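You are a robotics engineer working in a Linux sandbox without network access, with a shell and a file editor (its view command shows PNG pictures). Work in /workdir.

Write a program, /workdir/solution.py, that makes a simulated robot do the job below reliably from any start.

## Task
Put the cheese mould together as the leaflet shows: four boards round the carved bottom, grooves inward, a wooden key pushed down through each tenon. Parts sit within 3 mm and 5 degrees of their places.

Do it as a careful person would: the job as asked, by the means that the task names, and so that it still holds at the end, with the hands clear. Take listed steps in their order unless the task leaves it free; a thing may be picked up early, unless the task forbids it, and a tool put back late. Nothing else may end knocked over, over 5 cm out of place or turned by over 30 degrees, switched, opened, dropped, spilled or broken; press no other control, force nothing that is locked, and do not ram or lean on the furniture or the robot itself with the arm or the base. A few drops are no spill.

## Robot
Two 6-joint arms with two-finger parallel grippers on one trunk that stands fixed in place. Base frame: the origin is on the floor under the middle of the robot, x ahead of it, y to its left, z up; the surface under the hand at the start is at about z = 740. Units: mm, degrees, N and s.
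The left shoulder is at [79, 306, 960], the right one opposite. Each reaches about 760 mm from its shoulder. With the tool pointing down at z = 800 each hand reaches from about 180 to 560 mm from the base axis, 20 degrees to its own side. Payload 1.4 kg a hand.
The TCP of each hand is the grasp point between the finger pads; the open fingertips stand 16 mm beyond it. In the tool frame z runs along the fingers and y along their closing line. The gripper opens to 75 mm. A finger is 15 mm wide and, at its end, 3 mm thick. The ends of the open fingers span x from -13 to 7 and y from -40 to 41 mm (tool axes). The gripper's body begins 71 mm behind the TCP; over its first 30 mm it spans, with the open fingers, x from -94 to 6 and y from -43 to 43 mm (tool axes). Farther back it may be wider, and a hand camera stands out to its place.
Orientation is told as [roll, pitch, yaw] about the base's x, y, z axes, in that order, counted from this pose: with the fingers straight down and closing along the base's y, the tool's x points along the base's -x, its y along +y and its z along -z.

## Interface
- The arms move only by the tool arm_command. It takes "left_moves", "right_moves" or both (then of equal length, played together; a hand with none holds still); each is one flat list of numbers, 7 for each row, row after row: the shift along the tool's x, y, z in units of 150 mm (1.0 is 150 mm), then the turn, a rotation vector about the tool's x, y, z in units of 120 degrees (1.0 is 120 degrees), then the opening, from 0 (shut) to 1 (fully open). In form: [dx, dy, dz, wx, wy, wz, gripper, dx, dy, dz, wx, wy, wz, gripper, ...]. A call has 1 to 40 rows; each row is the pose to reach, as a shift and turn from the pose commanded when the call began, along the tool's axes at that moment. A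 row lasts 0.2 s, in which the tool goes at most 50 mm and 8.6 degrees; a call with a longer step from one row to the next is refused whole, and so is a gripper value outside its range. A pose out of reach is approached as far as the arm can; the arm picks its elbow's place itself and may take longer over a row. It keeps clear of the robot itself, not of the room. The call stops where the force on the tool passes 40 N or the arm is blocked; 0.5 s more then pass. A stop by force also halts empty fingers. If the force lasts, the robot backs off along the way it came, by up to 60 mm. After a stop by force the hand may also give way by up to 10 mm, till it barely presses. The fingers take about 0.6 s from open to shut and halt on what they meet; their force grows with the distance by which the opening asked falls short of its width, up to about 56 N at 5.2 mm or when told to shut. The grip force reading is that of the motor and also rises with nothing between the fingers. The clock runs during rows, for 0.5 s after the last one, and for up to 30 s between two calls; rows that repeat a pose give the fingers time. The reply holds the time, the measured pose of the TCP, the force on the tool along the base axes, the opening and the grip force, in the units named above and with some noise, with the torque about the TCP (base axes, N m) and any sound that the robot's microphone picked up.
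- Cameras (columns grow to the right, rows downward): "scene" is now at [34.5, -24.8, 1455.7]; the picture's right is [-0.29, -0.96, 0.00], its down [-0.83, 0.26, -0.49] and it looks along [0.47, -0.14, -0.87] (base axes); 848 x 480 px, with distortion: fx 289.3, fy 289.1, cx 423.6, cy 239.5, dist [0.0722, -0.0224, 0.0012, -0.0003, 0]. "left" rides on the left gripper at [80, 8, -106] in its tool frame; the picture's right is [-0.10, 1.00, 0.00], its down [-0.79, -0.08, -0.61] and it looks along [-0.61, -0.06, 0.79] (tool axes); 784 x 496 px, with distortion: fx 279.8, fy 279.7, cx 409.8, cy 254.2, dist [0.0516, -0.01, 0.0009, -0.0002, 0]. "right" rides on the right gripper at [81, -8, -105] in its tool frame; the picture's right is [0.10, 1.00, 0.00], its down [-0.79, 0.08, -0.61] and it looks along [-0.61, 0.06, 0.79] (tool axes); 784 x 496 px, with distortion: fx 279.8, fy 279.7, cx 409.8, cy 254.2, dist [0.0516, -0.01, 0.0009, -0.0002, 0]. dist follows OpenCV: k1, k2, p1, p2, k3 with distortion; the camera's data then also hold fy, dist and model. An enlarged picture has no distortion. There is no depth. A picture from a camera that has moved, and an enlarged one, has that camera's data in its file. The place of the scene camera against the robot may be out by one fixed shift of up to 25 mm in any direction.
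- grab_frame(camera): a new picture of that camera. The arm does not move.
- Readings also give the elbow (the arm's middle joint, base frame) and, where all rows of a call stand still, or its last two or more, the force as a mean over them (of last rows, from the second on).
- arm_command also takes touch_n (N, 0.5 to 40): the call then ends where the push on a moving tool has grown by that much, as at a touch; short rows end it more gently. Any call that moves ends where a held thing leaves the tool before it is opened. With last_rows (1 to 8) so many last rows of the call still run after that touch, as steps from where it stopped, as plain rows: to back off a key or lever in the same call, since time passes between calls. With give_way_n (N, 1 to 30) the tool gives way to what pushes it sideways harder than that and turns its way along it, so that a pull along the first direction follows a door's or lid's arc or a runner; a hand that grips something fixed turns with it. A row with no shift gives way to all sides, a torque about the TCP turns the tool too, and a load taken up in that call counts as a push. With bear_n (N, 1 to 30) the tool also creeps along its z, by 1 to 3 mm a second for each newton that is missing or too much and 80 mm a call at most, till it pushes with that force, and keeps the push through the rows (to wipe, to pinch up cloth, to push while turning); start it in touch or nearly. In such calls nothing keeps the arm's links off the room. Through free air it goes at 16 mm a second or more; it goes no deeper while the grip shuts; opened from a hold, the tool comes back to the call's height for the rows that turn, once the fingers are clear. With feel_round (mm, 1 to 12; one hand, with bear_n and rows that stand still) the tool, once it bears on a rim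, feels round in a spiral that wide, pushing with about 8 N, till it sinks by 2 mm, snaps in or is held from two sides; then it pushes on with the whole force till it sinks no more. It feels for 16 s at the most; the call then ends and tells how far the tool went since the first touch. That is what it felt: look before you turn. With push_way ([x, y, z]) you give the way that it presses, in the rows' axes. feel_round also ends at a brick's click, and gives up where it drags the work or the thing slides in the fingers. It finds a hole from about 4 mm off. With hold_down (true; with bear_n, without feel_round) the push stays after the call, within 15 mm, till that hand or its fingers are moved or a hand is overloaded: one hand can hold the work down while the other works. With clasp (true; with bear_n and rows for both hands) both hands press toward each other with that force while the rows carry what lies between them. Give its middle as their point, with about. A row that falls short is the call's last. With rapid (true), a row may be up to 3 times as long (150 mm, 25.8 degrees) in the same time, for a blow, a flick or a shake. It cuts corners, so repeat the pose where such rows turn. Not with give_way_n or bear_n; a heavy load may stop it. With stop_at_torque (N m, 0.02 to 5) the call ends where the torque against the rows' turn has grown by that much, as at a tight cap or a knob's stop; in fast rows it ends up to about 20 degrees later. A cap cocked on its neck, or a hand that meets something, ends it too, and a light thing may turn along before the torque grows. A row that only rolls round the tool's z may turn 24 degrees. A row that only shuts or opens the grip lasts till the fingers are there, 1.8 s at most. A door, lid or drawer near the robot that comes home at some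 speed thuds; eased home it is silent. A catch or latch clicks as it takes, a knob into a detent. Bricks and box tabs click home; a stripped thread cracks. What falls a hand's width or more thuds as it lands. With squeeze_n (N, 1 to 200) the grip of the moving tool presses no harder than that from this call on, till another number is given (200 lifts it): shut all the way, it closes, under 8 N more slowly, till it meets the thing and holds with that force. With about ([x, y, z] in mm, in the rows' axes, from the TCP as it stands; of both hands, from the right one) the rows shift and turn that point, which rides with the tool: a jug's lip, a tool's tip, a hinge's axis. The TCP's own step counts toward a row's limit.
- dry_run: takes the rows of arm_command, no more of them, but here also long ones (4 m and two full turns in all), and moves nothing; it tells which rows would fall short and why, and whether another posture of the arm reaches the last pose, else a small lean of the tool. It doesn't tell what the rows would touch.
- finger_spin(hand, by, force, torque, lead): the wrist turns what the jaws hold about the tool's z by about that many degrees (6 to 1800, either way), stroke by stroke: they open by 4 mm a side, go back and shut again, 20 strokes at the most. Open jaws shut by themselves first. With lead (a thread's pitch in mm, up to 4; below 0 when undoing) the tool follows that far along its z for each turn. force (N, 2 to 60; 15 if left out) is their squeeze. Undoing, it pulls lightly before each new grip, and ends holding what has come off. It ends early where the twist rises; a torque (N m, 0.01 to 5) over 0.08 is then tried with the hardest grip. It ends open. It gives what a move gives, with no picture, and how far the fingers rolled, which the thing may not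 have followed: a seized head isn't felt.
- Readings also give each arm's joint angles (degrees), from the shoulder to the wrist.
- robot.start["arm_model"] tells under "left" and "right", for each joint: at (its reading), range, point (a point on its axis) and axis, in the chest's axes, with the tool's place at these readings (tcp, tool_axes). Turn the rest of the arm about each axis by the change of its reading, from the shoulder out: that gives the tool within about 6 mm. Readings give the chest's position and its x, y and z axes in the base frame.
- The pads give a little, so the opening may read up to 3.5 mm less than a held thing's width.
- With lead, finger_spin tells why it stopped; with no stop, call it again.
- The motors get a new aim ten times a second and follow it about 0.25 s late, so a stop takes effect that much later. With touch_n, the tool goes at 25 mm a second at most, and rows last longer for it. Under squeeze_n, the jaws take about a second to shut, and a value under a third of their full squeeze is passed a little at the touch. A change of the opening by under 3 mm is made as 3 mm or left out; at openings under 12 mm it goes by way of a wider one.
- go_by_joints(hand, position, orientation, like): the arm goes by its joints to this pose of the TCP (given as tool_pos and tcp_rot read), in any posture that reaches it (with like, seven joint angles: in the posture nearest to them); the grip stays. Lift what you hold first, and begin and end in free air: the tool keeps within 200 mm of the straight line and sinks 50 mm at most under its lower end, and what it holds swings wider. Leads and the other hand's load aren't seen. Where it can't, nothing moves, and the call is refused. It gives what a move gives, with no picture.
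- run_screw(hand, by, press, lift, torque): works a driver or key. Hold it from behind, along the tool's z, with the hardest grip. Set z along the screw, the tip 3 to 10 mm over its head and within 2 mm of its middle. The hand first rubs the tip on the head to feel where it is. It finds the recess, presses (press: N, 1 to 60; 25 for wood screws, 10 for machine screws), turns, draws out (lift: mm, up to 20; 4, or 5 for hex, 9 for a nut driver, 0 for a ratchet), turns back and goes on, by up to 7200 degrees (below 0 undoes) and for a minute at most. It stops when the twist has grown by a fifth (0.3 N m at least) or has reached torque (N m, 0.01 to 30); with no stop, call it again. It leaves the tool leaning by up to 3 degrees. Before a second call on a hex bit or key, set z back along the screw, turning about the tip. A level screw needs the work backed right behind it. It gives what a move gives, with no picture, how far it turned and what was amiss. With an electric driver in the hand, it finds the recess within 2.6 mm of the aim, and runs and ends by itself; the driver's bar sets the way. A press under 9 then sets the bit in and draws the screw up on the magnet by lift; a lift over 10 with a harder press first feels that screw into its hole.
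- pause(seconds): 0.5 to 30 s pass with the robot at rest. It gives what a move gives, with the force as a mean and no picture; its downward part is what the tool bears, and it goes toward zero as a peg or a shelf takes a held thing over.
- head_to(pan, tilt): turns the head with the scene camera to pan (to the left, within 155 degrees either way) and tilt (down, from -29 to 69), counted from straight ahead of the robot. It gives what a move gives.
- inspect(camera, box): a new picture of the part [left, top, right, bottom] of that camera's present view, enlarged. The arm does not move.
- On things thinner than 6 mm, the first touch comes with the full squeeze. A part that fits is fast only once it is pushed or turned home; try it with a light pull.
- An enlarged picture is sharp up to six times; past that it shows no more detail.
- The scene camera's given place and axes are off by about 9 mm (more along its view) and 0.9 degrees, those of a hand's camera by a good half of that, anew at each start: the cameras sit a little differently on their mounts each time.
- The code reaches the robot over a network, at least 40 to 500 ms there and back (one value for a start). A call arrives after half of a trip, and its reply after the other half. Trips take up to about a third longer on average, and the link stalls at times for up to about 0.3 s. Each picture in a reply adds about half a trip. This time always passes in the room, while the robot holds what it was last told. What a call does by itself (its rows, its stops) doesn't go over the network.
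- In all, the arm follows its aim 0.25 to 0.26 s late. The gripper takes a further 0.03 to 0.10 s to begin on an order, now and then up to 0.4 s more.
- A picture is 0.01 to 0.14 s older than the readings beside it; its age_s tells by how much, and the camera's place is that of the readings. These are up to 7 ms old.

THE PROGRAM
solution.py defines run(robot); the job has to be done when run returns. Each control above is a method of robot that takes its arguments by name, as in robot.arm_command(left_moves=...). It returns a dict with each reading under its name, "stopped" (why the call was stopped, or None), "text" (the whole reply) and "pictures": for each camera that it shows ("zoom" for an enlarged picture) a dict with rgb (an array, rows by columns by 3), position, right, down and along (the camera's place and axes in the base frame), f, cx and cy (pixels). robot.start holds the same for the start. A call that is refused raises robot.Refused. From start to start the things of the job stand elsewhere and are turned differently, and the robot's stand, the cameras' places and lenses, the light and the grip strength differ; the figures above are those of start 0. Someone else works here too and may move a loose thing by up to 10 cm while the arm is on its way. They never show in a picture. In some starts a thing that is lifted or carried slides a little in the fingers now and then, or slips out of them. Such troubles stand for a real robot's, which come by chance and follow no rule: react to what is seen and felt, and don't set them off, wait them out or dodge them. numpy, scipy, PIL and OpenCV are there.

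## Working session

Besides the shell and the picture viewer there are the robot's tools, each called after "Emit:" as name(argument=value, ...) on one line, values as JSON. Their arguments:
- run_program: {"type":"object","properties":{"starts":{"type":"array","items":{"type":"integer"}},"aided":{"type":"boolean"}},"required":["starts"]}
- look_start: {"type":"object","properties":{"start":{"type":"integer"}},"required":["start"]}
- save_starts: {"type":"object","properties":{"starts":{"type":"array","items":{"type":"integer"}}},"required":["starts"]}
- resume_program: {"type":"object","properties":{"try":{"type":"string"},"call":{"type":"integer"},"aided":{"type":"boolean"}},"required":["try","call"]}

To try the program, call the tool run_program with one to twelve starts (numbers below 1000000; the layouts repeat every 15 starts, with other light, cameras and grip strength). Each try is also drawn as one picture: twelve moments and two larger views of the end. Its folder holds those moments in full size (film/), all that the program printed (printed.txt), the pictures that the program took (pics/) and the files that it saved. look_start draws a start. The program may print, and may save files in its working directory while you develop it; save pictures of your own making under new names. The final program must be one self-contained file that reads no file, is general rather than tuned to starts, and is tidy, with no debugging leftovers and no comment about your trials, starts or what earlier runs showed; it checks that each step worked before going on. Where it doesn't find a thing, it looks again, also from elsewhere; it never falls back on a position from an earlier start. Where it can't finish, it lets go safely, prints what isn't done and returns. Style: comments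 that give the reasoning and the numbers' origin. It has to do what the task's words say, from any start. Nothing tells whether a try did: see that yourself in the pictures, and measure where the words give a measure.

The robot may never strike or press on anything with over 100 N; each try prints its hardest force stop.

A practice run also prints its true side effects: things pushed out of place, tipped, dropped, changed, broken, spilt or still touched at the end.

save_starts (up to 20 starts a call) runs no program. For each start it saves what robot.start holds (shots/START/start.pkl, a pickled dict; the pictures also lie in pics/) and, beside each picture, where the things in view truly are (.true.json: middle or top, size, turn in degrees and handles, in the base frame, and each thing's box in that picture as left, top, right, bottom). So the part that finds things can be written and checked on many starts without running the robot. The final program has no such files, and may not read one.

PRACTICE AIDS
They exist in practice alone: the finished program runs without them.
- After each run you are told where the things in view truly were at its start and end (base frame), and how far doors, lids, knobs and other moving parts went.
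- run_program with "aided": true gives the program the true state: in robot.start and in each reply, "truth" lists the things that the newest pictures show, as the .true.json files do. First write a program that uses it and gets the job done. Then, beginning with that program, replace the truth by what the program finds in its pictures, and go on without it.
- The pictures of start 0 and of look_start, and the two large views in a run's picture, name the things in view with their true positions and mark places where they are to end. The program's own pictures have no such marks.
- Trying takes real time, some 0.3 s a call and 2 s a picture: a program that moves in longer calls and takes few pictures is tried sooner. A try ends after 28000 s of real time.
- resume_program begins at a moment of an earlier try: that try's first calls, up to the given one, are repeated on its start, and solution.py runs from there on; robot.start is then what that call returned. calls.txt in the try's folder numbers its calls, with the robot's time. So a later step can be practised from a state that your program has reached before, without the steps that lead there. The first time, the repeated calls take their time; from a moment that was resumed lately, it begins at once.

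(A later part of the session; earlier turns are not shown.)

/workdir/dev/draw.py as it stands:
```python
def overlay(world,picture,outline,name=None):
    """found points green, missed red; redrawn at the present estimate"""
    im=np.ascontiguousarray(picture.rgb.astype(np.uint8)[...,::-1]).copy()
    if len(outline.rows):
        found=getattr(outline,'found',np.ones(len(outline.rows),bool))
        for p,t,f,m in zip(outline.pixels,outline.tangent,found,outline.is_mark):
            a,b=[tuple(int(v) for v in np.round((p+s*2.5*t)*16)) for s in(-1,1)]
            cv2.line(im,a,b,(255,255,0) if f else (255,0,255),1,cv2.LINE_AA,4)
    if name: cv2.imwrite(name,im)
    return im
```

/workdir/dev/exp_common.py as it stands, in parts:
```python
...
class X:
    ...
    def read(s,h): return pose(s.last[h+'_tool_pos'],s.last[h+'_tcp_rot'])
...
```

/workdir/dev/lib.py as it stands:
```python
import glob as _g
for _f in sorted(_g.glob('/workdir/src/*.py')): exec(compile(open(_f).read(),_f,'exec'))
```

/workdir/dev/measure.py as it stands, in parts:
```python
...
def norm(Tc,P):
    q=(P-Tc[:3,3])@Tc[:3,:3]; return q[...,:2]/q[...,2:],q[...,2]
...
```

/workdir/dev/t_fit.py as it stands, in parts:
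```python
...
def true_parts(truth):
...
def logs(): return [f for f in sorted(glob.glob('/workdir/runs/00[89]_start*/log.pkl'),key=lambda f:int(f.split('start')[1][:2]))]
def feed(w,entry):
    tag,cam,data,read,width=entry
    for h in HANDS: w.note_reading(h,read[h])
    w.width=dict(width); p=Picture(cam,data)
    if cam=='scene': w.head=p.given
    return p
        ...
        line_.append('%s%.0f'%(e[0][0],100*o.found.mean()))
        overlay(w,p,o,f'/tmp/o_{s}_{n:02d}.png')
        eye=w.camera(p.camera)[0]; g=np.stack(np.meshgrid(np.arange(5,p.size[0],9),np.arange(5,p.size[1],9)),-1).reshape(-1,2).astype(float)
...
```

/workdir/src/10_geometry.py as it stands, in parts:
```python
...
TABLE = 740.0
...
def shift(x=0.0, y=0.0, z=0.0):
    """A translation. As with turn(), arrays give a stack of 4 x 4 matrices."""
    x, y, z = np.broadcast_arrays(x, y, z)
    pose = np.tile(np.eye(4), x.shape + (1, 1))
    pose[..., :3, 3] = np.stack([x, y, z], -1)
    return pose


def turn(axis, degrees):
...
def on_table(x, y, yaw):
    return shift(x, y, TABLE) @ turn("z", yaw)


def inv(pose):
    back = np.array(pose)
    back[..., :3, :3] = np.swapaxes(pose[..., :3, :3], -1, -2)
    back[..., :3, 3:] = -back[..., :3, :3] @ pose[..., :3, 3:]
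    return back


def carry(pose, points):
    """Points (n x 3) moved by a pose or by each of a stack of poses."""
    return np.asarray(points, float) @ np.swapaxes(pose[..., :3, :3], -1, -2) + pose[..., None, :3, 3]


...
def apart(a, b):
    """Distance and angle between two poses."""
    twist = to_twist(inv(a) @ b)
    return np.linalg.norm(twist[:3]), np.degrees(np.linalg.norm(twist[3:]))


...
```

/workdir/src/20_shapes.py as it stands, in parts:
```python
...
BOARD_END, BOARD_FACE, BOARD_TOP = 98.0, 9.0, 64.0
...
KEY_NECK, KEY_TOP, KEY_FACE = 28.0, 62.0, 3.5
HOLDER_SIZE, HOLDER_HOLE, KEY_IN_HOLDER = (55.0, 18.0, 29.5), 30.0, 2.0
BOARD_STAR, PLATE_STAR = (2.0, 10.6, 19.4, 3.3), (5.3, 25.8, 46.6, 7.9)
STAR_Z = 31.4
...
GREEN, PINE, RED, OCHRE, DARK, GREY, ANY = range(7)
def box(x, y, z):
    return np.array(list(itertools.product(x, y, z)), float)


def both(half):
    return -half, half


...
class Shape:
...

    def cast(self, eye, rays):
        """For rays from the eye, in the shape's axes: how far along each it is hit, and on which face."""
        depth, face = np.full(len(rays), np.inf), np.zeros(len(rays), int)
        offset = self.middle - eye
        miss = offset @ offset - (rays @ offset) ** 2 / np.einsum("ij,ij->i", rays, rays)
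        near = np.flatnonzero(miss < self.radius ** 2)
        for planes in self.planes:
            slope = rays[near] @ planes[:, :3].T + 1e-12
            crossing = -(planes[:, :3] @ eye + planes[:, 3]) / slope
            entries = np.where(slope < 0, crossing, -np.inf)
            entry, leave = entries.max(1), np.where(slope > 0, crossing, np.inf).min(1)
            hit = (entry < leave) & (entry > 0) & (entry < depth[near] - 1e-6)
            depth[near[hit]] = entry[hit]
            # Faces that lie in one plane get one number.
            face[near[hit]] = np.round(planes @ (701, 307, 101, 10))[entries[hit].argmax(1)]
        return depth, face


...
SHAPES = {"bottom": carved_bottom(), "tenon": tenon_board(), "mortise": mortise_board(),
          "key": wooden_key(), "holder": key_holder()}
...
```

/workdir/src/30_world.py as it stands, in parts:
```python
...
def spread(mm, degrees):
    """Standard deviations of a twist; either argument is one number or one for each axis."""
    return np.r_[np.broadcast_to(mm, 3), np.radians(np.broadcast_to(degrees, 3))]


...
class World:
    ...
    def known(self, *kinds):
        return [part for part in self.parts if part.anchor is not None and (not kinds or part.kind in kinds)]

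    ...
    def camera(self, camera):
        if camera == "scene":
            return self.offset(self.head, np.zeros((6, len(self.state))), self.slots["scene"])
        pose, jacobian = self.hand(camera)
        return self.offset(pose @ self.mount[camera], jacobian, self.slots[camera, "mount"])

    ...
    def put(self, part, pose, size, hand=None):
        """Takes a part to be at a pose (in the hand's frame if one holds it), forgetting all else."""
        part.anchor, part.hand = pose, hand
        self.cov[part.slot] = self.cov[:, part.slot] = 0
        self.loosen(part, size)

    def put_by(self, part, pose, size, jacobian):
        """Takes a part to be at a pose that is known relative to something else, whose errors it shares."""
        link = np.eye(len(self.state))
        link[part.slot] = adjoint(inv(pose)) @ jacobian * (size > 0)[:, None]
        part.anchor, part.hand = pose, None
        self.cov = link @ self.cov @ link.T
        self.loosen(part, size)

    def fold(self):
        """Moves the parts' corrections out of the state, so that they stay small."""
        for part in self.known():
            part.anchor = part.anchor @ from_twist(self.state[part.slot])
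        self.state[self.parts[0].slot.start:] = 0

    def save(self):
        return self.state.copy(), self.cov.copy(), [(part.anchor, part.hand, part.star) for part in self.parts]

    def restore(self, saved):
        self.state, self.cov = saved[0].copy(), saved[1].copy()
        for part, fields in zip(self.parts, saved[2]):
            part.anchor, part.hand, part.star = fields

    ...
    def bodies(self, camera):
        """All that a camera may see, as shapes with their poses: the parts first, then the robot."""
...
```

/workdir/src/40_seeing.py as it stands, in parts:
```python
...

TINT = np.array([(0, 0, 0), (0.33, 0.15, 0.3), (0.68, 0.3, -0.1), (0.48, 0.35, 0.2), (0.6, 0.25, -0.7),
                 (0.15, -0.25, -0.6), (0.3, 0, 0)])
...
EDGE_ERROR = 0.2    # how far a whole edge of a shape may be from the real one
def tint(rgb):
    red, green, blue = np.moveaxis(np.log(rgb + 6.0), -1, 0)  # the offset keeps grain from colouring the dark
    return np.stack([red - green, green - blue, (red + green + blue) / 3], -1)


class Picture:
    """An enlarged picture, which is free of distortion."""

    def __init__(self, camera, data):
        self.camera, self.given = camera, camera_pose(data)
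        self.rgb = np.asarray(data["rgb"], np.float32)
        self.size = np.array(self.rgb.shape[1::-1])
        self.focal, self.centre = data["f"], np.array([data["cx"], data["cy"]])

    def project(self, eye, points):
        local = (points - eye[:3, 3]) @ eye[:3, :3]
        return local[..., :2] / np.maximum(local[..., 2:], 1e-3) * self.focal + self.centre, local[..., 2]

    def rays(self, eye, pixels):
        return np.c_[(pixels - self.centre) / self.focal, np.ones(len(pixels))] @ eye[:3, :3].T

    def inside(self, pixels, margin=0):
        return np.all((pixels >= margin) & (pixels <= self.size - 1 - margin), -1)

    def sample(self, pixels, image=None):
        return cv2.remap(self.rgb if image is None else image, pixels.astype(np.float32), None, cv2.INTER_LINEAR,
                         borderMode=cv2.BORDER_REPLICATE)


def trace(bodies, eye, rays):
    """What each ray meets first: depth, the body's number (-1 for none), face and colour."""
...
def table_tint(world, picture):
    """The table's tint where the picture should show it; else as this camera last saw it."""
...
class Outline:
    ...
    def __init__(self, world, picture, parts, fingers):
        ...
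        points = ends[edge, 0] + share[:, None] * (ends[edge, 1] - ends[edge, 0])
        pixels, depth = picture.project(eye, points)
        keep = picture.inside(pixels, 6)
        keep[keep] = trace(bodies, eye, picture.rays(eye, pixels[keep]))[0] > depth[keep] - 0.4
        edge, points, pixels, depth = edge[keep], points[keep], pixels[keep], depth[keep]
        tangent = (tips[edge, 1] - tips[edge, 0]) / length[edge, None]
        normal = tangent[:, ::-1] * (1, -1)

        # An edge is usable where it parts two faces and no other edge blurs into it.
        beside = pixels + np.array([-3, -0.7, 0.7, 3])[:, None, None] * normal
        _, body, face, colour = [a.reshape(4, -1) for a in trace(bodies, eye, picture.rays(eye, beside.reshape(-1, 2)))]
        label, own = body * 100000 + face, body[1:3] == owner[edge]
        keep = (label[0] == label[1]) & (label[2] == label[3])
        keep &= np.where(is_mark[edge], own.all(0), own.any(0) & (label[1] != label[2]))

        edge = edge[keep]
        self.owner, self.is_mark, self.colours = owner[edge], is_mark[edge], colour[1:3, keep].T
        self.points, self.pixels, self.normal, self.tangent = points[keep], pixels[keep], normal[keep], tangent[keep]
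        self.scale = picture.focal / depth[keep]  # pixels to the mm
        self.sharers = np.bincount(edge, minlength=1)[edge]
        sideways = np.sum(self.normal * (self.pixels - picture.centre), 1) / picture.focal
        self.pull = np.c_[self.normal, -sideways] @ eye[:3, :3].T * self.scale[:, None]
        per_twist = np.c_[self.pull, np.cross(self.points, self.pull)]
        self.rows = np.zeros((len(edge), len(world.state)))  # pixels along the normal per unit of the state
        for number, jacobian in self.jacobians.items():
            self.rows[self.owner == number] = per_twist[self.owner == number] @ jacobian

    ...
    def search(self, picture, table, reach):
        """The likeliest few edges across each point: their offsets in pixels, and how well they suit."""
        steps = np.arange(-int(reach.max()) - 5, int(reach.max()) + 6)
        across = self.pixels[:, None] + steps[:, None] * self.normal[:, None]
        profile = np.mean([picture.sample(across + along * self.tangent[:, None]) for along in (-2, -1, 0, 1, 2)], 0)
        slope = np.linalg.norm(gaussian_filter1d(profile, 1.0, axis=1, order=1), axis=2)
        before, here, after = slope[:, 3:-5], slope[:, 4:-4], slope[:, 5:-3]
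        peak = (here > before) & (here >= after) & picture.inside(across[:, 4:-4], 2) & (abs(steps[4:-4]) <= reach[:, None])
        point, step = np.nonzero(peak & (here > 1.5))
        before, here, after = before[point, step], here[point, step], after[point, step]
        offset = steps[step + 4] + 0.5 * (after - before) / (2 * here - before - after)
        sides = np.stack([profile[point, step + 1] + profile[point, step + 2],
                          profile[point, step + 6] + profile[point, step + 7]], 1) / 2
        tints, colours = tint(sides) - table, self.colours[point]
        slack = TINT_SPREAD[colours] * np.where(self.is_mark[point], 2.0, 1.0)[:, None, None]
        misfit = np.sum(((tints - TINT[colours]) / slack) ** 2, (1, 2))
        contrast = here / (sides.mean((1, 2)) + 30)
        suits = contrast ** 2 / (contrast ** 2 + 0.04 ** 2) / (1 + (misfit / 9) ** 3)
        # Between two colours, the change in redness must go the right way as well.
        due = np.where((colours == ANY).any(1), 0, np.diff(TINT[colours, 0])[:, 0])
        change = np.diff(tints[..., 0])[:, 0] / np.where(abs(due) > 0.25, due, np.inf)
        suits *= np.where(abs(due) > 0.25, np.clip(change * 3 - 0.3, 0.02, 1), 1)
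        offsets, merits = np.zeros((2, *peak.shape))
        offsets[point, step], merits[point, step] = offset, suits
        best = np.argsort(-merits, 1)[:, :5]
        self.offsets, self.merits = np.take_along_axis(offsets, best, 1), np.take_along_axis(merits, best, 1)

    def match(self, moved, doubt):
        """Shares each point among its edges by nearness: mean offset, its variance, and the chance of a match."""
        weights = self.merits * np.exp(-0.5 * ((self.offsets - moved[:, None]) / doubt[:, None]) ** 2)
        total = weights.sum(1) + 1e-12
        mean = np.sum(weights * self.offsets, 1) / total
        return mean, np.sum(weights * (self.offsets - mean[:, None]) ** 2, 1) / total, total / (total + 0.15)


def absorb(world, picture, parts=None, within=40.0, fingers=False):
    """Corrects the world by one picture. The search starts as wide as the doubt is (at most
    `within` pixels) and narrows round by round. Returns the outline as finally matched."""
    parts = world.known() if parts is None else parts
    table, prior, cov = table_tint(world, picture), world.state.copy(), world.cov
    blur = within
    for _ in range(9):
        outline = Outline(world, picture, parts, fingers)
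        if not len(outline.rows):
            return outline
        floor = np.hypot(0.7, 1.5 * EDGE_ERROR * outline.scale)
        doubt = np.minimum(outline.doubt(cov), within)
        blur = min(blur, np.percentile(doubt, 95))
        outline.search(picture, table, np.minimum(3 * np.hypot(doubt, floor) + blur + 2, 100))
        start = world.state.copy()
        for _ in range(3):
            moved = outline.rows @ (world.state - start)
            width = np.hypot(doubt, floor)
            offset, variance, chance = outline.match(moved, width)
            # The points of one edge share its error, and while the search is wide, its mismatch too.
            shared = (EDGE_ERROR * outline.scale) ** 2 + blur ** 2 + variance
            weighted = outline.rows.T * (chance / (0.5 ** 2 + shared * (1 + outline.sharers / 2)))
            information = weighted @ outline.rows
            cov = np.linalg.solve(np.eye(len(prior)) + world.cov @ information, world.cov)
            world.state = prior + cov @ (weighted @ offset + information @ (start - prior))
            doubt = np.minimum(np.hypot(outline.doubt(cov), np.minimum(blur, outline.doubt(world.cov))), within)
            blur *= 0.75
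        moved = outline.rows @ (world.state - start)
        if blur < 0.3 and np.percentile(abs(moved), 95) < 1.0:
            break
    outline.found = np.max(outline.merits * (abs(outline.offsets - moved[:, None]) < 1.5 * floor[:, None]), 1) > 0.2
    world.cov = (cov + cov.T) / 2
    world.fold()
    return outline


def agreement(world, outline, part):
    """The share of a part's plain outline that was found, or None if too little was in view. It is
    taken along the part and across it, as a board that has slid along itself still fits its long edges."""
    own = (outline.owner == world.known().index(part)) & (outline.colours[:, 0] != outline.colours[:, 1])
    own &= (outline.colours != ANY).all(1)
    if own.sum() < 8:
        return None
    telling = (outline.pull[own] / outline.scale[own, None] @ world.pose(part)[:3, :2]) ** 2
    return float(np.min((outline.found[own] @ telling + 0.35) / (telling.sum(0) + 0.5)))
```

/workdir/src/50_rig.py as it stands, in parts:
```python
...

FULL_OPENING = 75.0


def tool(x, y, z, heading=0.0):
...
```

```bash
cd /workdir; python3 - <<'E'
s=open('src/40_seeing.py').read()
a=s.index("TINT = np.array"); b=s.index("BACK = ")
s=s[:a]+'''TINT = np.array([(0, 0, -0.2), (0.35, 0.17, 0.2), (0.61, 0.2, -0.3), (0.45, 0.32, 0), (0.45, 0.04, -0.8),
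                 (0.11, -0.2, -0.5), (0.3, 0, 0)])
TINT_SPREAD = np.array([(0.05, 0.07, 0.8), (0.1, 0.13, 0.6), (0.11, 0.13, 0.6), (0.09, 0.12, 0.6), (0.1, 0.13, 0.45),
                        (0.06, 0.1, 0.5), (2, 2, 3)])
'''+s[b:]
s=s.replace('''class Picture:
''','''def unlikeness(tints, colours):
    """Squared distance in spreads. Shade reddens every colour, and deep shade leaves little of any."""
    light = tints[..., 2:]
    slack = TINT_SPREAD[colours] + 0.4 * np.maximum(-light - 0.6, 0)
    return np.sum(((tints + light * (0.12, 0.12, 0) - TINT[colours]) / slack) ** 2, -1)


class Picture:
''')
a=s.index("        tints, colours = tint(sides)"); b=s.index("        offsets, merits = np.zeros")
s=s[:a]+'''        misfit = unlikeness(tint(sides) - table, self.colours[point]).sum(1) / np.where(self.is_mark[point], 4, 1)
        contrast = here / (sides.mean((1, 2)) + 30)
        suits = contrast ** 2 / (contrast ** 2 + 0.04 ** 2) / (1 + (misfit / 10) ** 3)
'''+s[b:]
s=s.replace('''        self.scale = picture.focal''','''        self.plain = (self.colours[:, 0] != self.colours[:, 1]) & (self.colours != ANY).all(1)
        self.scale = picture.focal''')
s=s.replace('''    own = (outline.owner == world.known().index(part)) & (outline.colours[:, 0] != outline.colours[:, 1])
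    own &= (outline.colours != ANY).all(1)
''','''    own = (outline.owner == world.known().index(part)) & outline.plain
''')
s=s.replace("    for _ in range(9):\n        outline = Outline","    for _ in range(14):\n        outline = Outline")
s=s.replace('''            offset, variance, chance = outline.match(moved, width)
''','''            offset, variance, chance = outline.match(moved, width)
            chance *= np.where(outline.plain, 1, 1 / (1 + (doubt / 3) ** 2))  # creases and carvings look alike
''')
s=s.replace('''            blur *= 0.75
''','''            miss = (offset - outline.rows @ (world.state - start)) ** 2
            blur = np.clip(1.5 * np.sqrt(chance @ miss / (chance.sum() + 1e-9)), 0.8 * blur, 0.93 * blur)
''')
s=s.replace("if blur < 0.3 and","if blur < 1.0 and")
open('src/40_seeing.py','w').write(s)
E
time python3 dev/t_fit.py 14 | head -14
```

```text
15 o91 c100 t98 m94 t93 m99 w99 w98 f100 w93 f100 w93 f100 w94 f97 w100 t 0.08 scene [-17.   17.5   6.5   0.4   1.   -0.6] mount [ 4.3 -1.8  5.7] [-2.3 -0.2  1.2]
16 o93 c95 t100 m99 t96 m98 w97 w98 f83 w96 f100 w97 f84 w95 f100 w99 t 0.12 scene [-22.2   6.    0.9   0.7  -0.5  -0.5] mount [-1.9 -8.4  8.6] [ 2.5 -1.2 -7.2]
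17 o96 c98 t93 m99 t98 m98 w97 w97 f85 w94 f100 w91 f100 w93 f100 w98 t 0.08 scene [-9.8 -7.1 22.3 -1.   0.5  0.2] mount [ 0.5 -3.8  7.5] [ 1.4 -0.2  2.9]
18 o93 c98 t98 m99 t99 m99 w99 w98 f88 w91 f100 w93 f86 w93 f100 w94 t 0.09 scene [18.1  2.4  6.7  0.  -0.4 -0.9] mount [-4.7 -0.4  1.6] [-4.2 -3.  -9.8]
19 o93 c99 t98 m99 t98 m98 w99 w98 f89 w95 f98 w95 f85 w94 f100 w98 t 0.10 scene [-5.8  9.2 -8.3 -0.5  0.6 -0.7] mount [-1.2  3.7  0.9] [-2.8 -1.4  0.6]
20 o95 c96 t97 m98 t98 m91 w98 w96 f92 w90 f100 w91 f78 w89 f100 w85 t 0.10 scene [  7.6  20.6 -17.4   0.4  -0.6  -0.2] mount [-5.2  3.9 -2. ] [ 2.   4.8 -1.8]
21 o92 c98 t98 m97 t99 m98 w98 w98 f98 w87 f100 w98 f78 w96 f100 w98 t 0.09 scene [  1.    8.7 -20.8  -0.5   0.7   0.8] mount [4.8 1.9 4. ] [-4.3  3.4  0. ]
22 o94 c100 t99 m98 t99 m99 w98 w98 f89 w93 f100 w98 f75 w93 f100 w97 t 0.09 scene [-6.7 -8.2 14.8 -0.1 -0.5  0.1] mount [-1.1  0.6 -3.8] [1.3 2.  6.7]
23 o95 c99 t98 m99 t97 m96 w99 w97 f100 w91 f98 w98 f91 w92 f95 w98 t 0.07 scene [-8.1 -8.7  5.9 -0.6  0.1  0.5] mount [-2.8 -0.1  6.3] [-3.3  0.2  1.9]
24 o96 c97 t96 m99 t94 m99 w99 w97 f81 w96 f100 w93 f63 w99 f98 w92 t 0.10 scene [ 16.8  12.5 -20.4  -0.3   0.1   0.3] mount [ 3.5 -1.5  3.1] [-4.8  5.5 -6.3]
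25 o91 c99 t96 m96 t96 m98 w100 w98 f93 w91 f100 w97 f100 w95 f100 w94 t 0.08 scene [19.  -1.9  7.9  0.1 -0.5  0.2] mount [-0.4 -1.4 -1.4] [-1.   0.1 -2.8]
26 o95 c99 t99 m99 t99 m97 w98 w96 f94 w95 f100 w93 f100 w96 f100 w91 t 0.08 scene [-21.   -4.2  -0.2  -0.3   0.1   0.2] mount [-1.8 -4.4  4.3] [ -2.9   3.9 -14.2]
27 o92 c92 t99 m97 t98 m98 w98 w98 f94 w96 f97 w94 f98 w91 f97 w95 t 0.07 scene [ 4.2 23.4  5.6  0.3  0.3 -0.7] mount [ 3.1 -2.  -0.6] [-1.6  3.6 -3.6]
28 o97 c96 t99 m98 t99 m97 w98 w94 f98 w91 f100 w94 f98 w96 f100 w95 t 0.08 scene [  3.1  10.3 -13.1   0.    0.5   0.7] mount [ -4.1   0.7 -11.4] [-2.9 -2.5 -2.1]
real	0m19.500s
user	0m38.084s
sys	0m0.265s
```

```bash
cd /workdir; python3 - <<'E'
s=open('src/40_seeing.py').read()
s=s.replace('''    own = (outline.owner == world.known().index(part)) & outline.plain
''','''    own = (outline.owner == world.known().index(part)) & (outline.plain | outline.is_mark & (part.kind == "bottom"))
''')
s+='''

def weigh_star(world, picture, part):
    """A board's outer face bears a star and its grooved face does not. Adds what the picture shows
    of this to the evidence, and turns the believed board round if that is against it."""
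    eye, pose = world.camera(picture.camera)[0], world.pose(part)
    seen_from = carry(inv(pose), [eye[:3, 3]])[0] - (0, 0, STAR_Z)
    distance, side = np.linalg.norm(seen_from), np.sign(seen_from[1])
    slant = (abs(seen_from[1]) - BOARD_FACE) / distance
    if slant < 0.22 or slant * picture.focal / distance < 0.35:  # a petal must be over 2 pixels wide
        return
    # The upper five petals lie clear of the groove; each is compared with the bare wood beside it.
    angles = np.radians(np.arange(0, 181, 45)[:, None] + (0, -22.5, 22.5)).ravel()
    radii = np.tile((BOARD_STAR[1], 17, 17), 5)
    points = carry(pose, np.c_[radii * np.cos(angles), np.full(15, side * BOARD_FACE), STAR_Z + radii * np.sin(angles)])
    pixels, depth = picture.project(eye, points)
    clear = picture.inside(pixels) & (trace(world.bodies(picture.camera), eye, picture.rays(eye, pixels))[0] > depth - 1)
    clear = clear.reshape(5, 3).all(1)
    if clear.sum() < 3:
        return
    green = np.log(picture.sample(pixels.reshape(5, 3, 2))[clear, :, 1] + 6)
    darker = np.median(green[:, 1:].mean(1) - green[:, 0])
    DEBUG.append((part,darker,slant,side))
    part.star -= side * np.clip((darker - 0.13) / 0.1, -1, 1)
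    if part.star < 0:
        world.turn_round(part)
'''
open('src/40_seeing.py','w').write(s)
s=open('src/30_world.py').read()
s=s.replace('''    def fold(self):''','''    def turn_round(self, part):
        signs = np.ones(len(self.state))
        signs[part.slot] = -1, -1, 1, -1, -1, 1
        part.anchor, part.star = part.anchor @ turn("z", 180), -part.star
        self.cov *= np.outer(signs, signs)

    def fold(self):''')
open('src/30_world.py','w').write(s)
s=open('src/50_rig.py').read()
s+='''
    def look(self, camera, parts, points=None, margin=12.0, within=40.0):
        """Looks at parts (or at points among them) and tells how well each agrees with the picture."""
        world = self.world
        if points is None:
            points = np.vstack([carry(world.pose(part), part.shape.corners) for part in parts])
        picture = self.take_picture(camera, points, margin)
        outline = absorb(world, picture, within=within)
        shares = {part: agreement(world, outline, part) for part in world.known()}
        for part in world.known("tenon", "mortise"):
            if (shares[part] or 0) > FITS and part.star < 3:
                weigh_star(world, picture, part)
        return [shares[part] for part in parts]
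'''
s=s.replace("FULL_OPENING = 75.0\n","FULL_OPENING = 75.0\nFITS = 0.6  # a part that is where it is believed shows 0.8 of its outline or more, one that is not under 0.4\n")
open('src/50_rig.py','w').write(s)
E
cat > src/60_finding.py <<'E'


# ---------------------------------------------------------------- finding the parts

CELL = 3.0
GRID_X, GRID_Y = np.arange(190, 740, CELL), np.arange(-700, 700, CELL)
UPRIGHT = np.eye(4)
# The ways in which each kind comes to rest on the table, from its own frame to a frame on the table.
FALLEN = shift(0, BOARD_TOP / 2, BOARD_FACE) @ turn("x", 90)
RESTS = {"bottom": [UPRIGHT], "holder": [UPRIGHT], "tenon": [UPRIGHT, FALLEN], "mortise": [UPRIGHT, FALLEN],
         "key": [shift(0, KEY_TOP / 2, KEY_FACE) @ turn("x", 90)]}


def likeness(world, picture, colour):
    """For each pixel, the chance that it has this colour. What other wood hides, or a part already
    found, may be anything."""
    tints = tint(cv2.GaussianBlur(picture.rgb, (0, 0), 0.8)) - table_tint(world, picture)
    odds = np.array([np.exp(-0.5 * np.minimum(unlikeness(tints, np.array(n)), 40)) for n in range(ANY)])
    chance = (odds[colour] + 0.35 * (odds[PINE:GREY].sum(0) - odds[colour])) / (odds.sum(0) + 1e-3)
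    eye = world.camera(picture.camera)[0]
    hidden = np.zeros(chance.shape, np.uint8)
    for part in world.known():
        for low, high in part.shape.boxes:
            pixels = picture.project(eye, carry(world.pose(part), box(*zip(low, high))))[0]
            cv2.fillConvexPoly(hidden, cv2.convexHull(pixels.round().astype(np.int32)), 1)
    return np.where(hidden, 0.3, chance).astype(np.float32)


def likely_poses(world, picture, kind):
    """Poses at which a kind of part may rest, best first. Its colour must fill its cross-sections at
    three heights, and must not go on round it at all of them."""
    shape, eye = SHAPES[kind], world.camera(picture.camera)[0]
    chance = likeness(world, picture, shape.colour)
    ground = np.stack(np.meshgrid(GRID_X, GRID_Y, [TABLE], indexing="ij"), -1)[:, :, 0]
    span = np.arange(-36, 37) * CELL
    patch = np.stack(np.meshgrid(span, span, [0], indexing="ij"), -1).reshape(-1, 3)
    found = []
    for rest in RESTS[kind]:
        low, high = np.percentile(carry(rest, shape.corners)[:, 2], (0, 100))
        heights = low + (high - low) * np.array([0.08, 0.63, 0.94])
        layers = [picture.sample(picture.project(eye, ground + (0, 0, z))[0], chance) for z in heights]
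        yaws = np.arange(0, {"bottom": 90, "key": 360}.get(kind, 180), 5)
        scores = []
        for yaw in yaws:
            cuts = [shape.holds(carry(inv(turn("z", yaw) @ rest), patch + (0, 0, z))).reshape(len(span), -1) for z in heights]
            core = np.all(cuts, 0).astype(np.uint8)
            rim = cv2.dilate(core, np.ones((7, 7))) - cv2.dilate(core, np.ones((3, 3)))
            filled = [cv2.filter2D(layer, -1, cut / cut.sum()) for layer, cut in zip(layers, cuts)]
            scores.append(np.mean(filled, 0) - 0.7 * cv2.filter2D(np.min(layers, 0), -1, rim / rim.sum()))
        best, turned = np.max(scores, 0), np.argmax(scores, 0)
        for i, j in np.argwhere((best == cv2.dilate(best, np.ones((11, 11)))) & (best > 0.35)):
            found.append((best[i, j], on_table(GRID_X[i], GRID_Y[j], yaws[turned[i, j]]) @ rest))
    DEBUG.append((kind,[round(float(s),2) for s,_ in sorted(found, key=lambda entry: -entry[0])[:5]]))
    return [pose for _, pose in sorted(found, key=lambda entry: -entry[0])]


def flat_spread(pose, mm, degrees):
    """The spread, in a resting part's own axes, of its sliding on the table."""
    level = abs(pose[2, :3]) < 0.5
    return spread(mm * level, degrees * ~level)


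def confirm(rig, part, camera="scene", within=14.0):
    """Looks at a part that has just been given a pose; if it is not there, all is as before."""
    world = rig.world
    saved, guess = world.save(), world.pose(part)
    share, = rig.look(camera, [part], margin=25, within=within)
    DEBUG.append((part.kind,share))
    if (share or 0) > FITS and apart(guess, world.pose(part))[0] < 40:
        return True
    world.restore(saved)
    part.anchor = None
    return False


def key_places(world):
    """Where keys stand in their holders: the holder and the key's pose."""
    return [(holder, world.pose(holder) @ shift(x, 0, KEY_IN_HOLDER) @ turn("z", 90))
            for holder in world.known("holder") for x in both(HOLDER_HOLE)]


def find_missing(rig, picture):
    world = rig.world
    for kind in RESTS:
        missing = [part for part in world.parts if part.kind == kind and part.anchor is None]
        if kind == "key":
            for base, pose in key_places(world):
                if missing and all(apart(pose, world.pose(key))[0] > 15 for key in world.known("key")):
                    world.put_by(missing[0], pose, spread(0.7, (2, 2, 12)), world.part(base)[1])
                    if confirm(rig, missing[0]):
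                        missing.pop(0)
        for pose in likely_poses(world, picture, kind)[:6] if missing else []:
            middle = carry(pose, [SHAPES[kind].middle])
            if missing and not any(part.shape.holds(carry(inv(world.pose(part)), middle), 4)[0] for part in world.known()):
                world.put(missing[0], pose, flat_spread(pose, 40, 10))
                missing[0].star = 0.0
                if confirm(rig, missing[0], picture.camera):
                    missing.pop(0)
E
python3 - <<'E'
s=open('/workdir/src/20_shapes.py').read()
s=s.replace('''    def cast(self''','''    def holds(self, points, margin=0.0):
        return np.any(np.all((points >= self.boxes[:, :1] - margin) & (points <= self.boxes[:, 1:] + margin), 2), 0)

    def cast(self''')
open('/workdir/src/20_shapes.py','w').write(s)
E
echo "DEBUG=[]" >> dev/lib.py
cat > dev/t_find.py <<'E'
import sys; __name__='x'
exec(open('/workdir/dev/t_fit.py').read())
class Fake(Rig):
    def __init__(s,st,log): s.world=World(st); s.log=log
    def take_picture(s,cam,pts,margin=0):
        best=None
        for e in s.log[1:]:
            if e[1]!='scene': continue
            p=Picture('scene',e[2]); s.world.head=p.given; u=p.project(s.world.camera('scene')[0],np.mean(pts,0)[None])[0][0]
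            d=np.linalg.norm(u-p.size/2)
            if best is None or d<best[0]: best=(d,e)
        return feed(s.world,best[1] if best[0]<200 else s.log[0])
stars=[]
for f in logs():
    st,truth,log=pickle.load(open(f,'rb')); r=Fake(st,log); w=r.world; T=true_parts(truth); s=f.split('start')[1][:2]; DEBUG.clear(); t=time.time()
    find_missing(r,feed(w,log[0])); t=time.time()-t
    out=[]
    for p in w.parts:
        if p.anchor is None: out.append(p.kind+' MISSING'); continue
        k,P=min([x for x in T if x[0]==p.kind],key=lambda x:apart(x[1],p.anchor)[0]); d,a=apart(P,p.anchor)
        if p.kind in('tenon','mortise'): out.append('%s %.0f/%.0f*%.1f'%(k[0],d,a,p.star))
        elif p.kind!='key' or d>25: out.append('%s %.0f'%(k[0],d))
    print(s,' '.join(out),'t%.0f'%t,'|',' '.join(('%s%s'%(d[0][0],d[1][:4]) if isinstance(d[1],list) else '%.2f'%(d[1] or -1)) for d in DEBUG if len(d)==2).replace('0.','.').replace(', ',' '))
    stars+=[(d[0].kind[0],round(float(d[1]),2)) for d in DEBUG if len(d)==4]
for k in 'tm': print(k,sorted(x[1] for x in stars if x[0]==k)[::2])
E
python3 dev/t_find.py
```

```text
15 b 23 t 24/0*1.0 t 23/0*0.0 m 22/0*0.6 m 24/0*3.0 h 24 h 23 key MISSING t6 | b[.83 .58 .57 .56] 1.00 h[.61 .61 .42 .41] .80 .69 t[.79 .79 .58 .56] .90 .95 m[.84 .65 .62 .61] .99 .88 .98 .87 .83 .56 k[.52 .51 .51 .46] -1.00 -1.00 -1.00 -1.00 -1.00 -1.00
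16 b 30 t 28/0*0.0 t 30/1*0.6 m 31/1*0.0 m 32/1*1.0 h 31 h 31 k 31 k 32 k 31 k 32 t5 | b[.78 .59 .57 .56] 1.00 h[.65 .61 .49 .37] .83 .78 t[.83 .79 .63 .59] .99 .96 m[.9 .65 .64 .61] .95 .85 .98 .98 .98 .89
17 b 8 t 9/1*2.0 t 5/1*0.0 m 10/180*0.0 m 7/1*3.0 h 11 h 7 t5 | b[.68 .6 .6 .52] 1.00 h[.62 .51 .36] .84 .74 t[.77 .75 .74 .65] .84 .98 m[.9 .78 .62 .56] .98 .99 .98 .98 .98 .98
18 b 10 t 7/1*2.0 t 11/1*2.0 m 11/179*0.0 m 10/1*1.0 h 11 holder MISSING key MISSING key MISSING t6 | b[.83 .61 .53 .51] 1.00 h[.56 .46 .42 .38] .68 -1.00 .36 .34 .03 .40 t[.81 .8 .74 .66] .96 .92 m[.85 .7 .66 .62] .97 .84 .97 .97 k[.45 .44 .42 .41] -1.00 .25 -1.00 -1.00 -1.00 .27
19 b 16 t 16/0*0.0 t 15/0*2.0 m 17/0*1.0 m 15/0*1.0 h 16 holder MISSING key MISSING key MISSING t6 | b[.78 .48 .48 .45] 1.00 h[.59 .45 .39 .39] .75 .18 .07 .18 .34 .26 t[.77 .76 .58 .52] .77 .92 m[.74 .74 .69 .59] .99 .90 .98 .97 k[.48 .44 .42 .41] -1.00 -1.00 .34 -1.00 -1.00 .31
20 b 26 t 28/1*3.0 t 26/180*0.0 m 27/179*0.0 m 25/0*1.0 h 29 h 23 k 29 k 29 t5 | b[.79 .58 .55 .53] 1.00 h[.65 .6 .37] .77 .88 t[.75 .67 .66 .59] .88 .97 m[.82 .6 .6 .55] .97 .13 .97 .89 .98 .98 .98
21 b 27 t 19/1*3.0 t 31/1*1.0 m 22/179*0.0 m 22/179*0.0 h 20 h 30 k 30 k 30 t5 | b[.83 .69 .54 .52] 1.00 h[.63 .57 .36 .35] .77 .84 t[.82 .78 .72 .67] .83 .89 m[.84 .78 .55 .53] .97 .95 .98 .98 .98 .98
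22 b 16 t 16/0*0.1 t 17/0*3.0 m 15/0*0.0 m 17/0*3.0 h 18 h 16 t5 | b[.79 .6 .53 .5] 1.00 h[.62 .6 .39 .38] .84 .77 t[.82 .74 .73 .62] .98 .52 .85 m[.93 .73 .63 .58] .98 .85 .98 .89 .98 .98
23 b 6 t 5/0*3.0 t 6/1*0.3 m 7/0*3.0 m 7/1*1.0 h 6 holder MISSING key MISSING key MISSING t7 | b[.8 .49 .49 .46] 1.00 h[.62 .45 .41 .4] .84 .24 .03 .10 .16 .13 t[.74 .64 .62 .55] .89 .12 .98 m[.82 .73 .61 .6] .88 .93 .98 .90 k[.43 .42 .41 .4] -1.00 .20 -1.00 -1.00 .20 -1.00
24 b 30 t 29/1*0.2 t 30/1*0.0 m 29/0*3.0 m 30/0*3.0 h 29 h 30 k 29 k 29 k 29 k 30 t4 | b[.83 .51 .48 .47] 1.00 h[.62 .52 .37 .37] .84 .76 t[.67 .64 .56 .55] .98 .97 m[.83 .6 .6 .59] .91 .99 .98 .98 .98 .98
25 b 18 t 18/180*0.0 t 17/179*0.0 m 16/0*3.0 m 18/1*0.6 h 18 h 15 t4 | b[.83 .51 .47 .45] 1.00 h[.61 .58 .4 .37] .84 .83 t[.75 .7 .54 .53] .84 .96 m[.93 .92 .64 .59] .88 .99 .98 .98 .98 .98
26 b 21 t 21/0*0.2 t 22/0*0.0 m 22/0*3.0 m 20/0*3.0 h 20 h 22 t5 | b[.86 .5 .5 .46] 1.00 h[.64 .61 .39 .38] .86 .75 t[.81 .79 .73 .57] .94 .97 m[.81 .73 .68 .65] .97 .43 .88 .98 .82 .97 .96
27 b 18 t 20/0*3.0 t 17/180*0.0 m 20/0*0.5 m 19/179*0.0 h 21 h 17 key MISSING t6 | b[.75 .54 .53 .46] .99 h[.64 .58 .37 .36] .83 .75 t[.79 .69 .55 .55] .98 .97 m[.91 .88 .8 .59] .99 .98 .98 .98 .97 .56 k[.39 .38 .36] -1.00 -1.00 -1.00
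28 b 19 t 16/1*3.0 t 17/179*0.0 m 14/1*1.7 m 22/1*3.0 h 16 h 22 t4 | b[.85 .68 .44 .43] 1.00 h[.62 .61 .42 .41] .85 .69 t[.77 .75 .63 .56] .98 .97 m[.81 .74 .66 .62] .89 .99 .98 .98 .87 .96
t [0.07, 0.1, 0.11, 0.12, 0.12, 0.13, 0.13, 0.13, 0.14, 0.39, 0.41, 0.42, 0.43, 0.44, 0.44, 0.45, 0.45, 0.46, 0.5, 0.52, 0.54, 0.54, 0.56, 0.56, 0.58]
m [-0.05, -0.04, -0.04, -0.04, -0.04, -0.04, -0.04, -0.03, -0.03, -0.02, 0.07, 0.07, 0.08, 0.1, 0.51, 0.51, 0.52, 0.52, 0.53, 0.55, 0.58, 0.58, 0.59, 0.59, 0.6]
```

```bash
cd /workdir; sed -i 's/(darker - 0.13) \/ 0.1/(darker - 0.26) \/ 0.1/' src/40_seeing.py; python3 - <<'E'
s=open('/workdir/src/60_finding.py').read()
s=s.replace('''RESTS = {"bottom": [UPRIGHT], "holder": [UPRIGHT], "tenon": [UPRIGHT, FALLEN], "mortise": [UPRIGHT, FALLEN],''','''RESTS = {"bottom": [UPRIGHT], "mortise": [UPRIGHT, FALLEN], "tenon": [UPRIGHT, FALLEN], "holder": [UPRIGHT],''')
open('/workdir/src/60_finding.py','w').write(s)
import cv2,numpy as np
a=[cv2.imread(f'/tmp/o_{s}_{n:02d}.png')[110:370,290:560] for s,n in((15,6),(15,7),(27,6),(27,7))]
cv2.imwrite('/tmp/s.png',cv2.resize(np.hstack(a),None,fx=1.8,fy=1.8,interpolation=cv2.INTER_CUBIC))
E
```

```text
(no output)
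```

View /tmp/s.png

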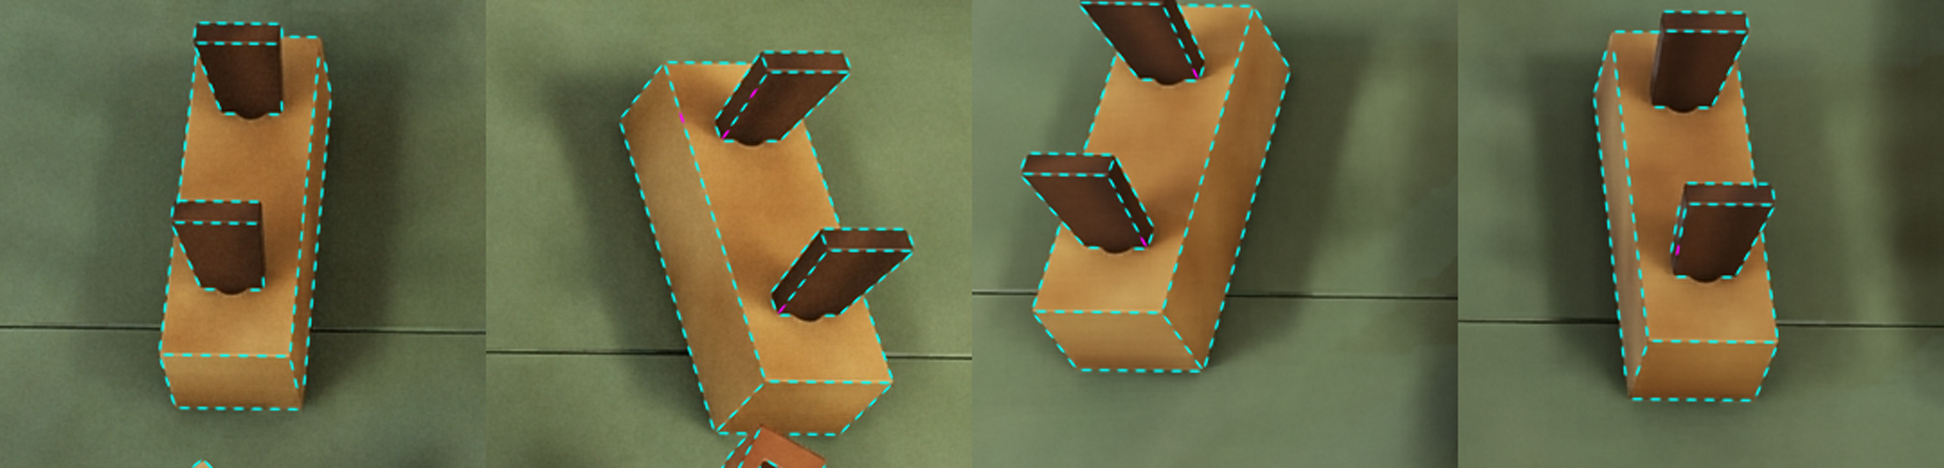

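```bash
cd /workdir; python3 - <<'E'
s=open('src/40_seeing.py').read()
s=s.replace('''        # An edge is usable where it parts two faces and no other edge blurs into it.
''','''        # An edge is usable where it parts two faces. One that another edge blurs into counts for
        # less, and only if it parts two colours.
''')
s=s.replace('''        keep = (label[0] == label[1]) & (label[2] == label[3])
''','''        crisp = (label[0] == label[1]) & (label[2] == label[3])
        keep = crisp | (colour[0] == colour[1]) & (colour[1] != colour[2]) & (colour[2] == colour[3])
''')
s=s.replace('''        self.sharers =''','''        self.error = np.hypot(EDGE_ERROR * self.scale, np.where(crisp[keep], 0, 1.0))
        self.sharers =''')
s=s.replace("floor = np.hypot(0.7, 1.5 * EDGE_ERROR * outline.scale)","floor = np.hypot(0.7, 1.5 * outline.error)").replace("shared = (EDGE_ERROR * outline.scale) ** 2 +","shared = outline.error ** 2 +")
open('src/40_seeing.py','w').write(s)
E
python3 dev/t_find.py | cut -c1-230 | sed 's/[bhtm]\[[^]]*\]//g'
```

```text
15 b 20 t 19/1*1.0 t 21/1*0.0 m 19/0*1.0 m 21/0*3.0 h 22 h 19 t5 |  1.00  .99 .88  .87 .83  .83 .69 .98 .98 .90 .79
16 b 30 t 28/0*1.0 t 29/1*3.0 m 31/1*0.0 m 32/1*1.0 h 31 h 31 k 31 k 32 k 30 k 32 t5 |  1.00  .96 .91  .99 .97  .83 .78 .98 .98 .98 .98
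17 b 11 t 11/1*1.0 t 7/1*3.0 m 12/180*0.0 m 10/1*3.0 h 13 h 9 t4 |  1.00  .98 .99  .91 .98  .84 .83 .98 .98 .98 .98
18 b 13 t 10/1*1.0 t 13/1*3.0 m 13/179*0.0 m 12/1*3.0 h 12 h 12 t5 |  1.00  .97 .84  .96 .88  .68 .05 .05 .70 .97 .97 .98 .98
19 b 17 t 16/0*0.0 t 16/0*3.0 m 17/0*3.0 m 16/1*3.0 h 17 h 16 t5 |  1.00  .99 .90  .82 .90  .75 .66 .98 .98 .87 .86
20 b 25 t 27/0*3.0 t 26/180*0.0 m 27/180*0.0 m 24/0*1.0 h 28 h 22 k 28 k 28 t5 |  1.00  .97 .22 .99  .88 .94  .77 .84 .89 .98 .98 .98
21 b 21 t 16/1*3.0 t 25/1*1.0 m 18/179*0.0 m 17/179*0.0 h 16 h 24 k 25 t4 |  1.00  .97 .95  .87 .91  .77 .84 .98 .98 .98 .98
22 b 15 t 15/0*3.0 t 15/0*3.0 m 14/0*0.0 m 16/0*3.0 h 17 h 14 t4 |  1.00  .89 .85  .98 .56 .90  .84 .77 .98 .89 .98 .98
23 b 6 t 6/0*3.0 t 5/1*1.0 m 7/0*3.0 m 5/1*1.0 h 7 holder MISSING key MISSING key MISSING t6 |  1.00  .88 .93  .91 .07 .98  .84 .52 .98 .98 k[.43 .43 .42 .41] -1.00 .22
24 b 30 t 29/1*1.0 t 30/1*0.0 m 29/0*3.0 m 30/0*3.0 h 29 h 29 k 29 k 28 k 29 k 29 t4 |  1.00  .87 .99  .99 .98  .84 .76 .98 .98 .98 .98
25 b 18 t 18/180*0.0 t 18/179*0.0 m 19/0*1.0 m 16/0*3.0 h 18 h 16 t4 |  1.00  .99 .88  .85 .96  .84 .83 .98 .98 .98 .98
26 b 19 t 19/0*1.0 t 19/0*0.0 m 19/0*3.0 m 18/0*3.0 h 18 h 20 t4 |  1.00  .96 .24 .99  .95 .98  .86 .80 .98 .89 .98 .97
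27 b 18 t 20/0*3.0 t 16/180*0.0 m 20/0*1.0 m 19/179*0.0 h 21 h 17 t4 |  .96  .99 .98  .98 .97  .83 .76 .98 .98 .98 .97
28 b 16 t 15/1*3.0 t 13/179*0.0 m 14/1*3.0 m 19/1*3.0 h 15 h 18 t4 |  1.00  .89 .99  .99 .98  .83 .69 .98 .98 .98 .97
t [0.07, 0.1, 0.1, 0.11, 0.13, 0.13, 0.13, 0.14, 0.14, 0.4, 0.42, 0.43, 0.44, 0.44, 0.44, 0.45, 0.51, 0.53, 0.54, 0.55, 0.56, 0.56, 0.56]
m [-0.05, -0.04, -0.04, -0.04, -0.04, -0.04, -0.04, -0.03, -0.03, -0.03, -0.02, 0.07, 0.07, 0.08, 0.09, 0.51, 0.52, 0.52, 0.53, 0.53, 0.56, 0.58, 0.58, 0.59, 0.59, 0.6]
```

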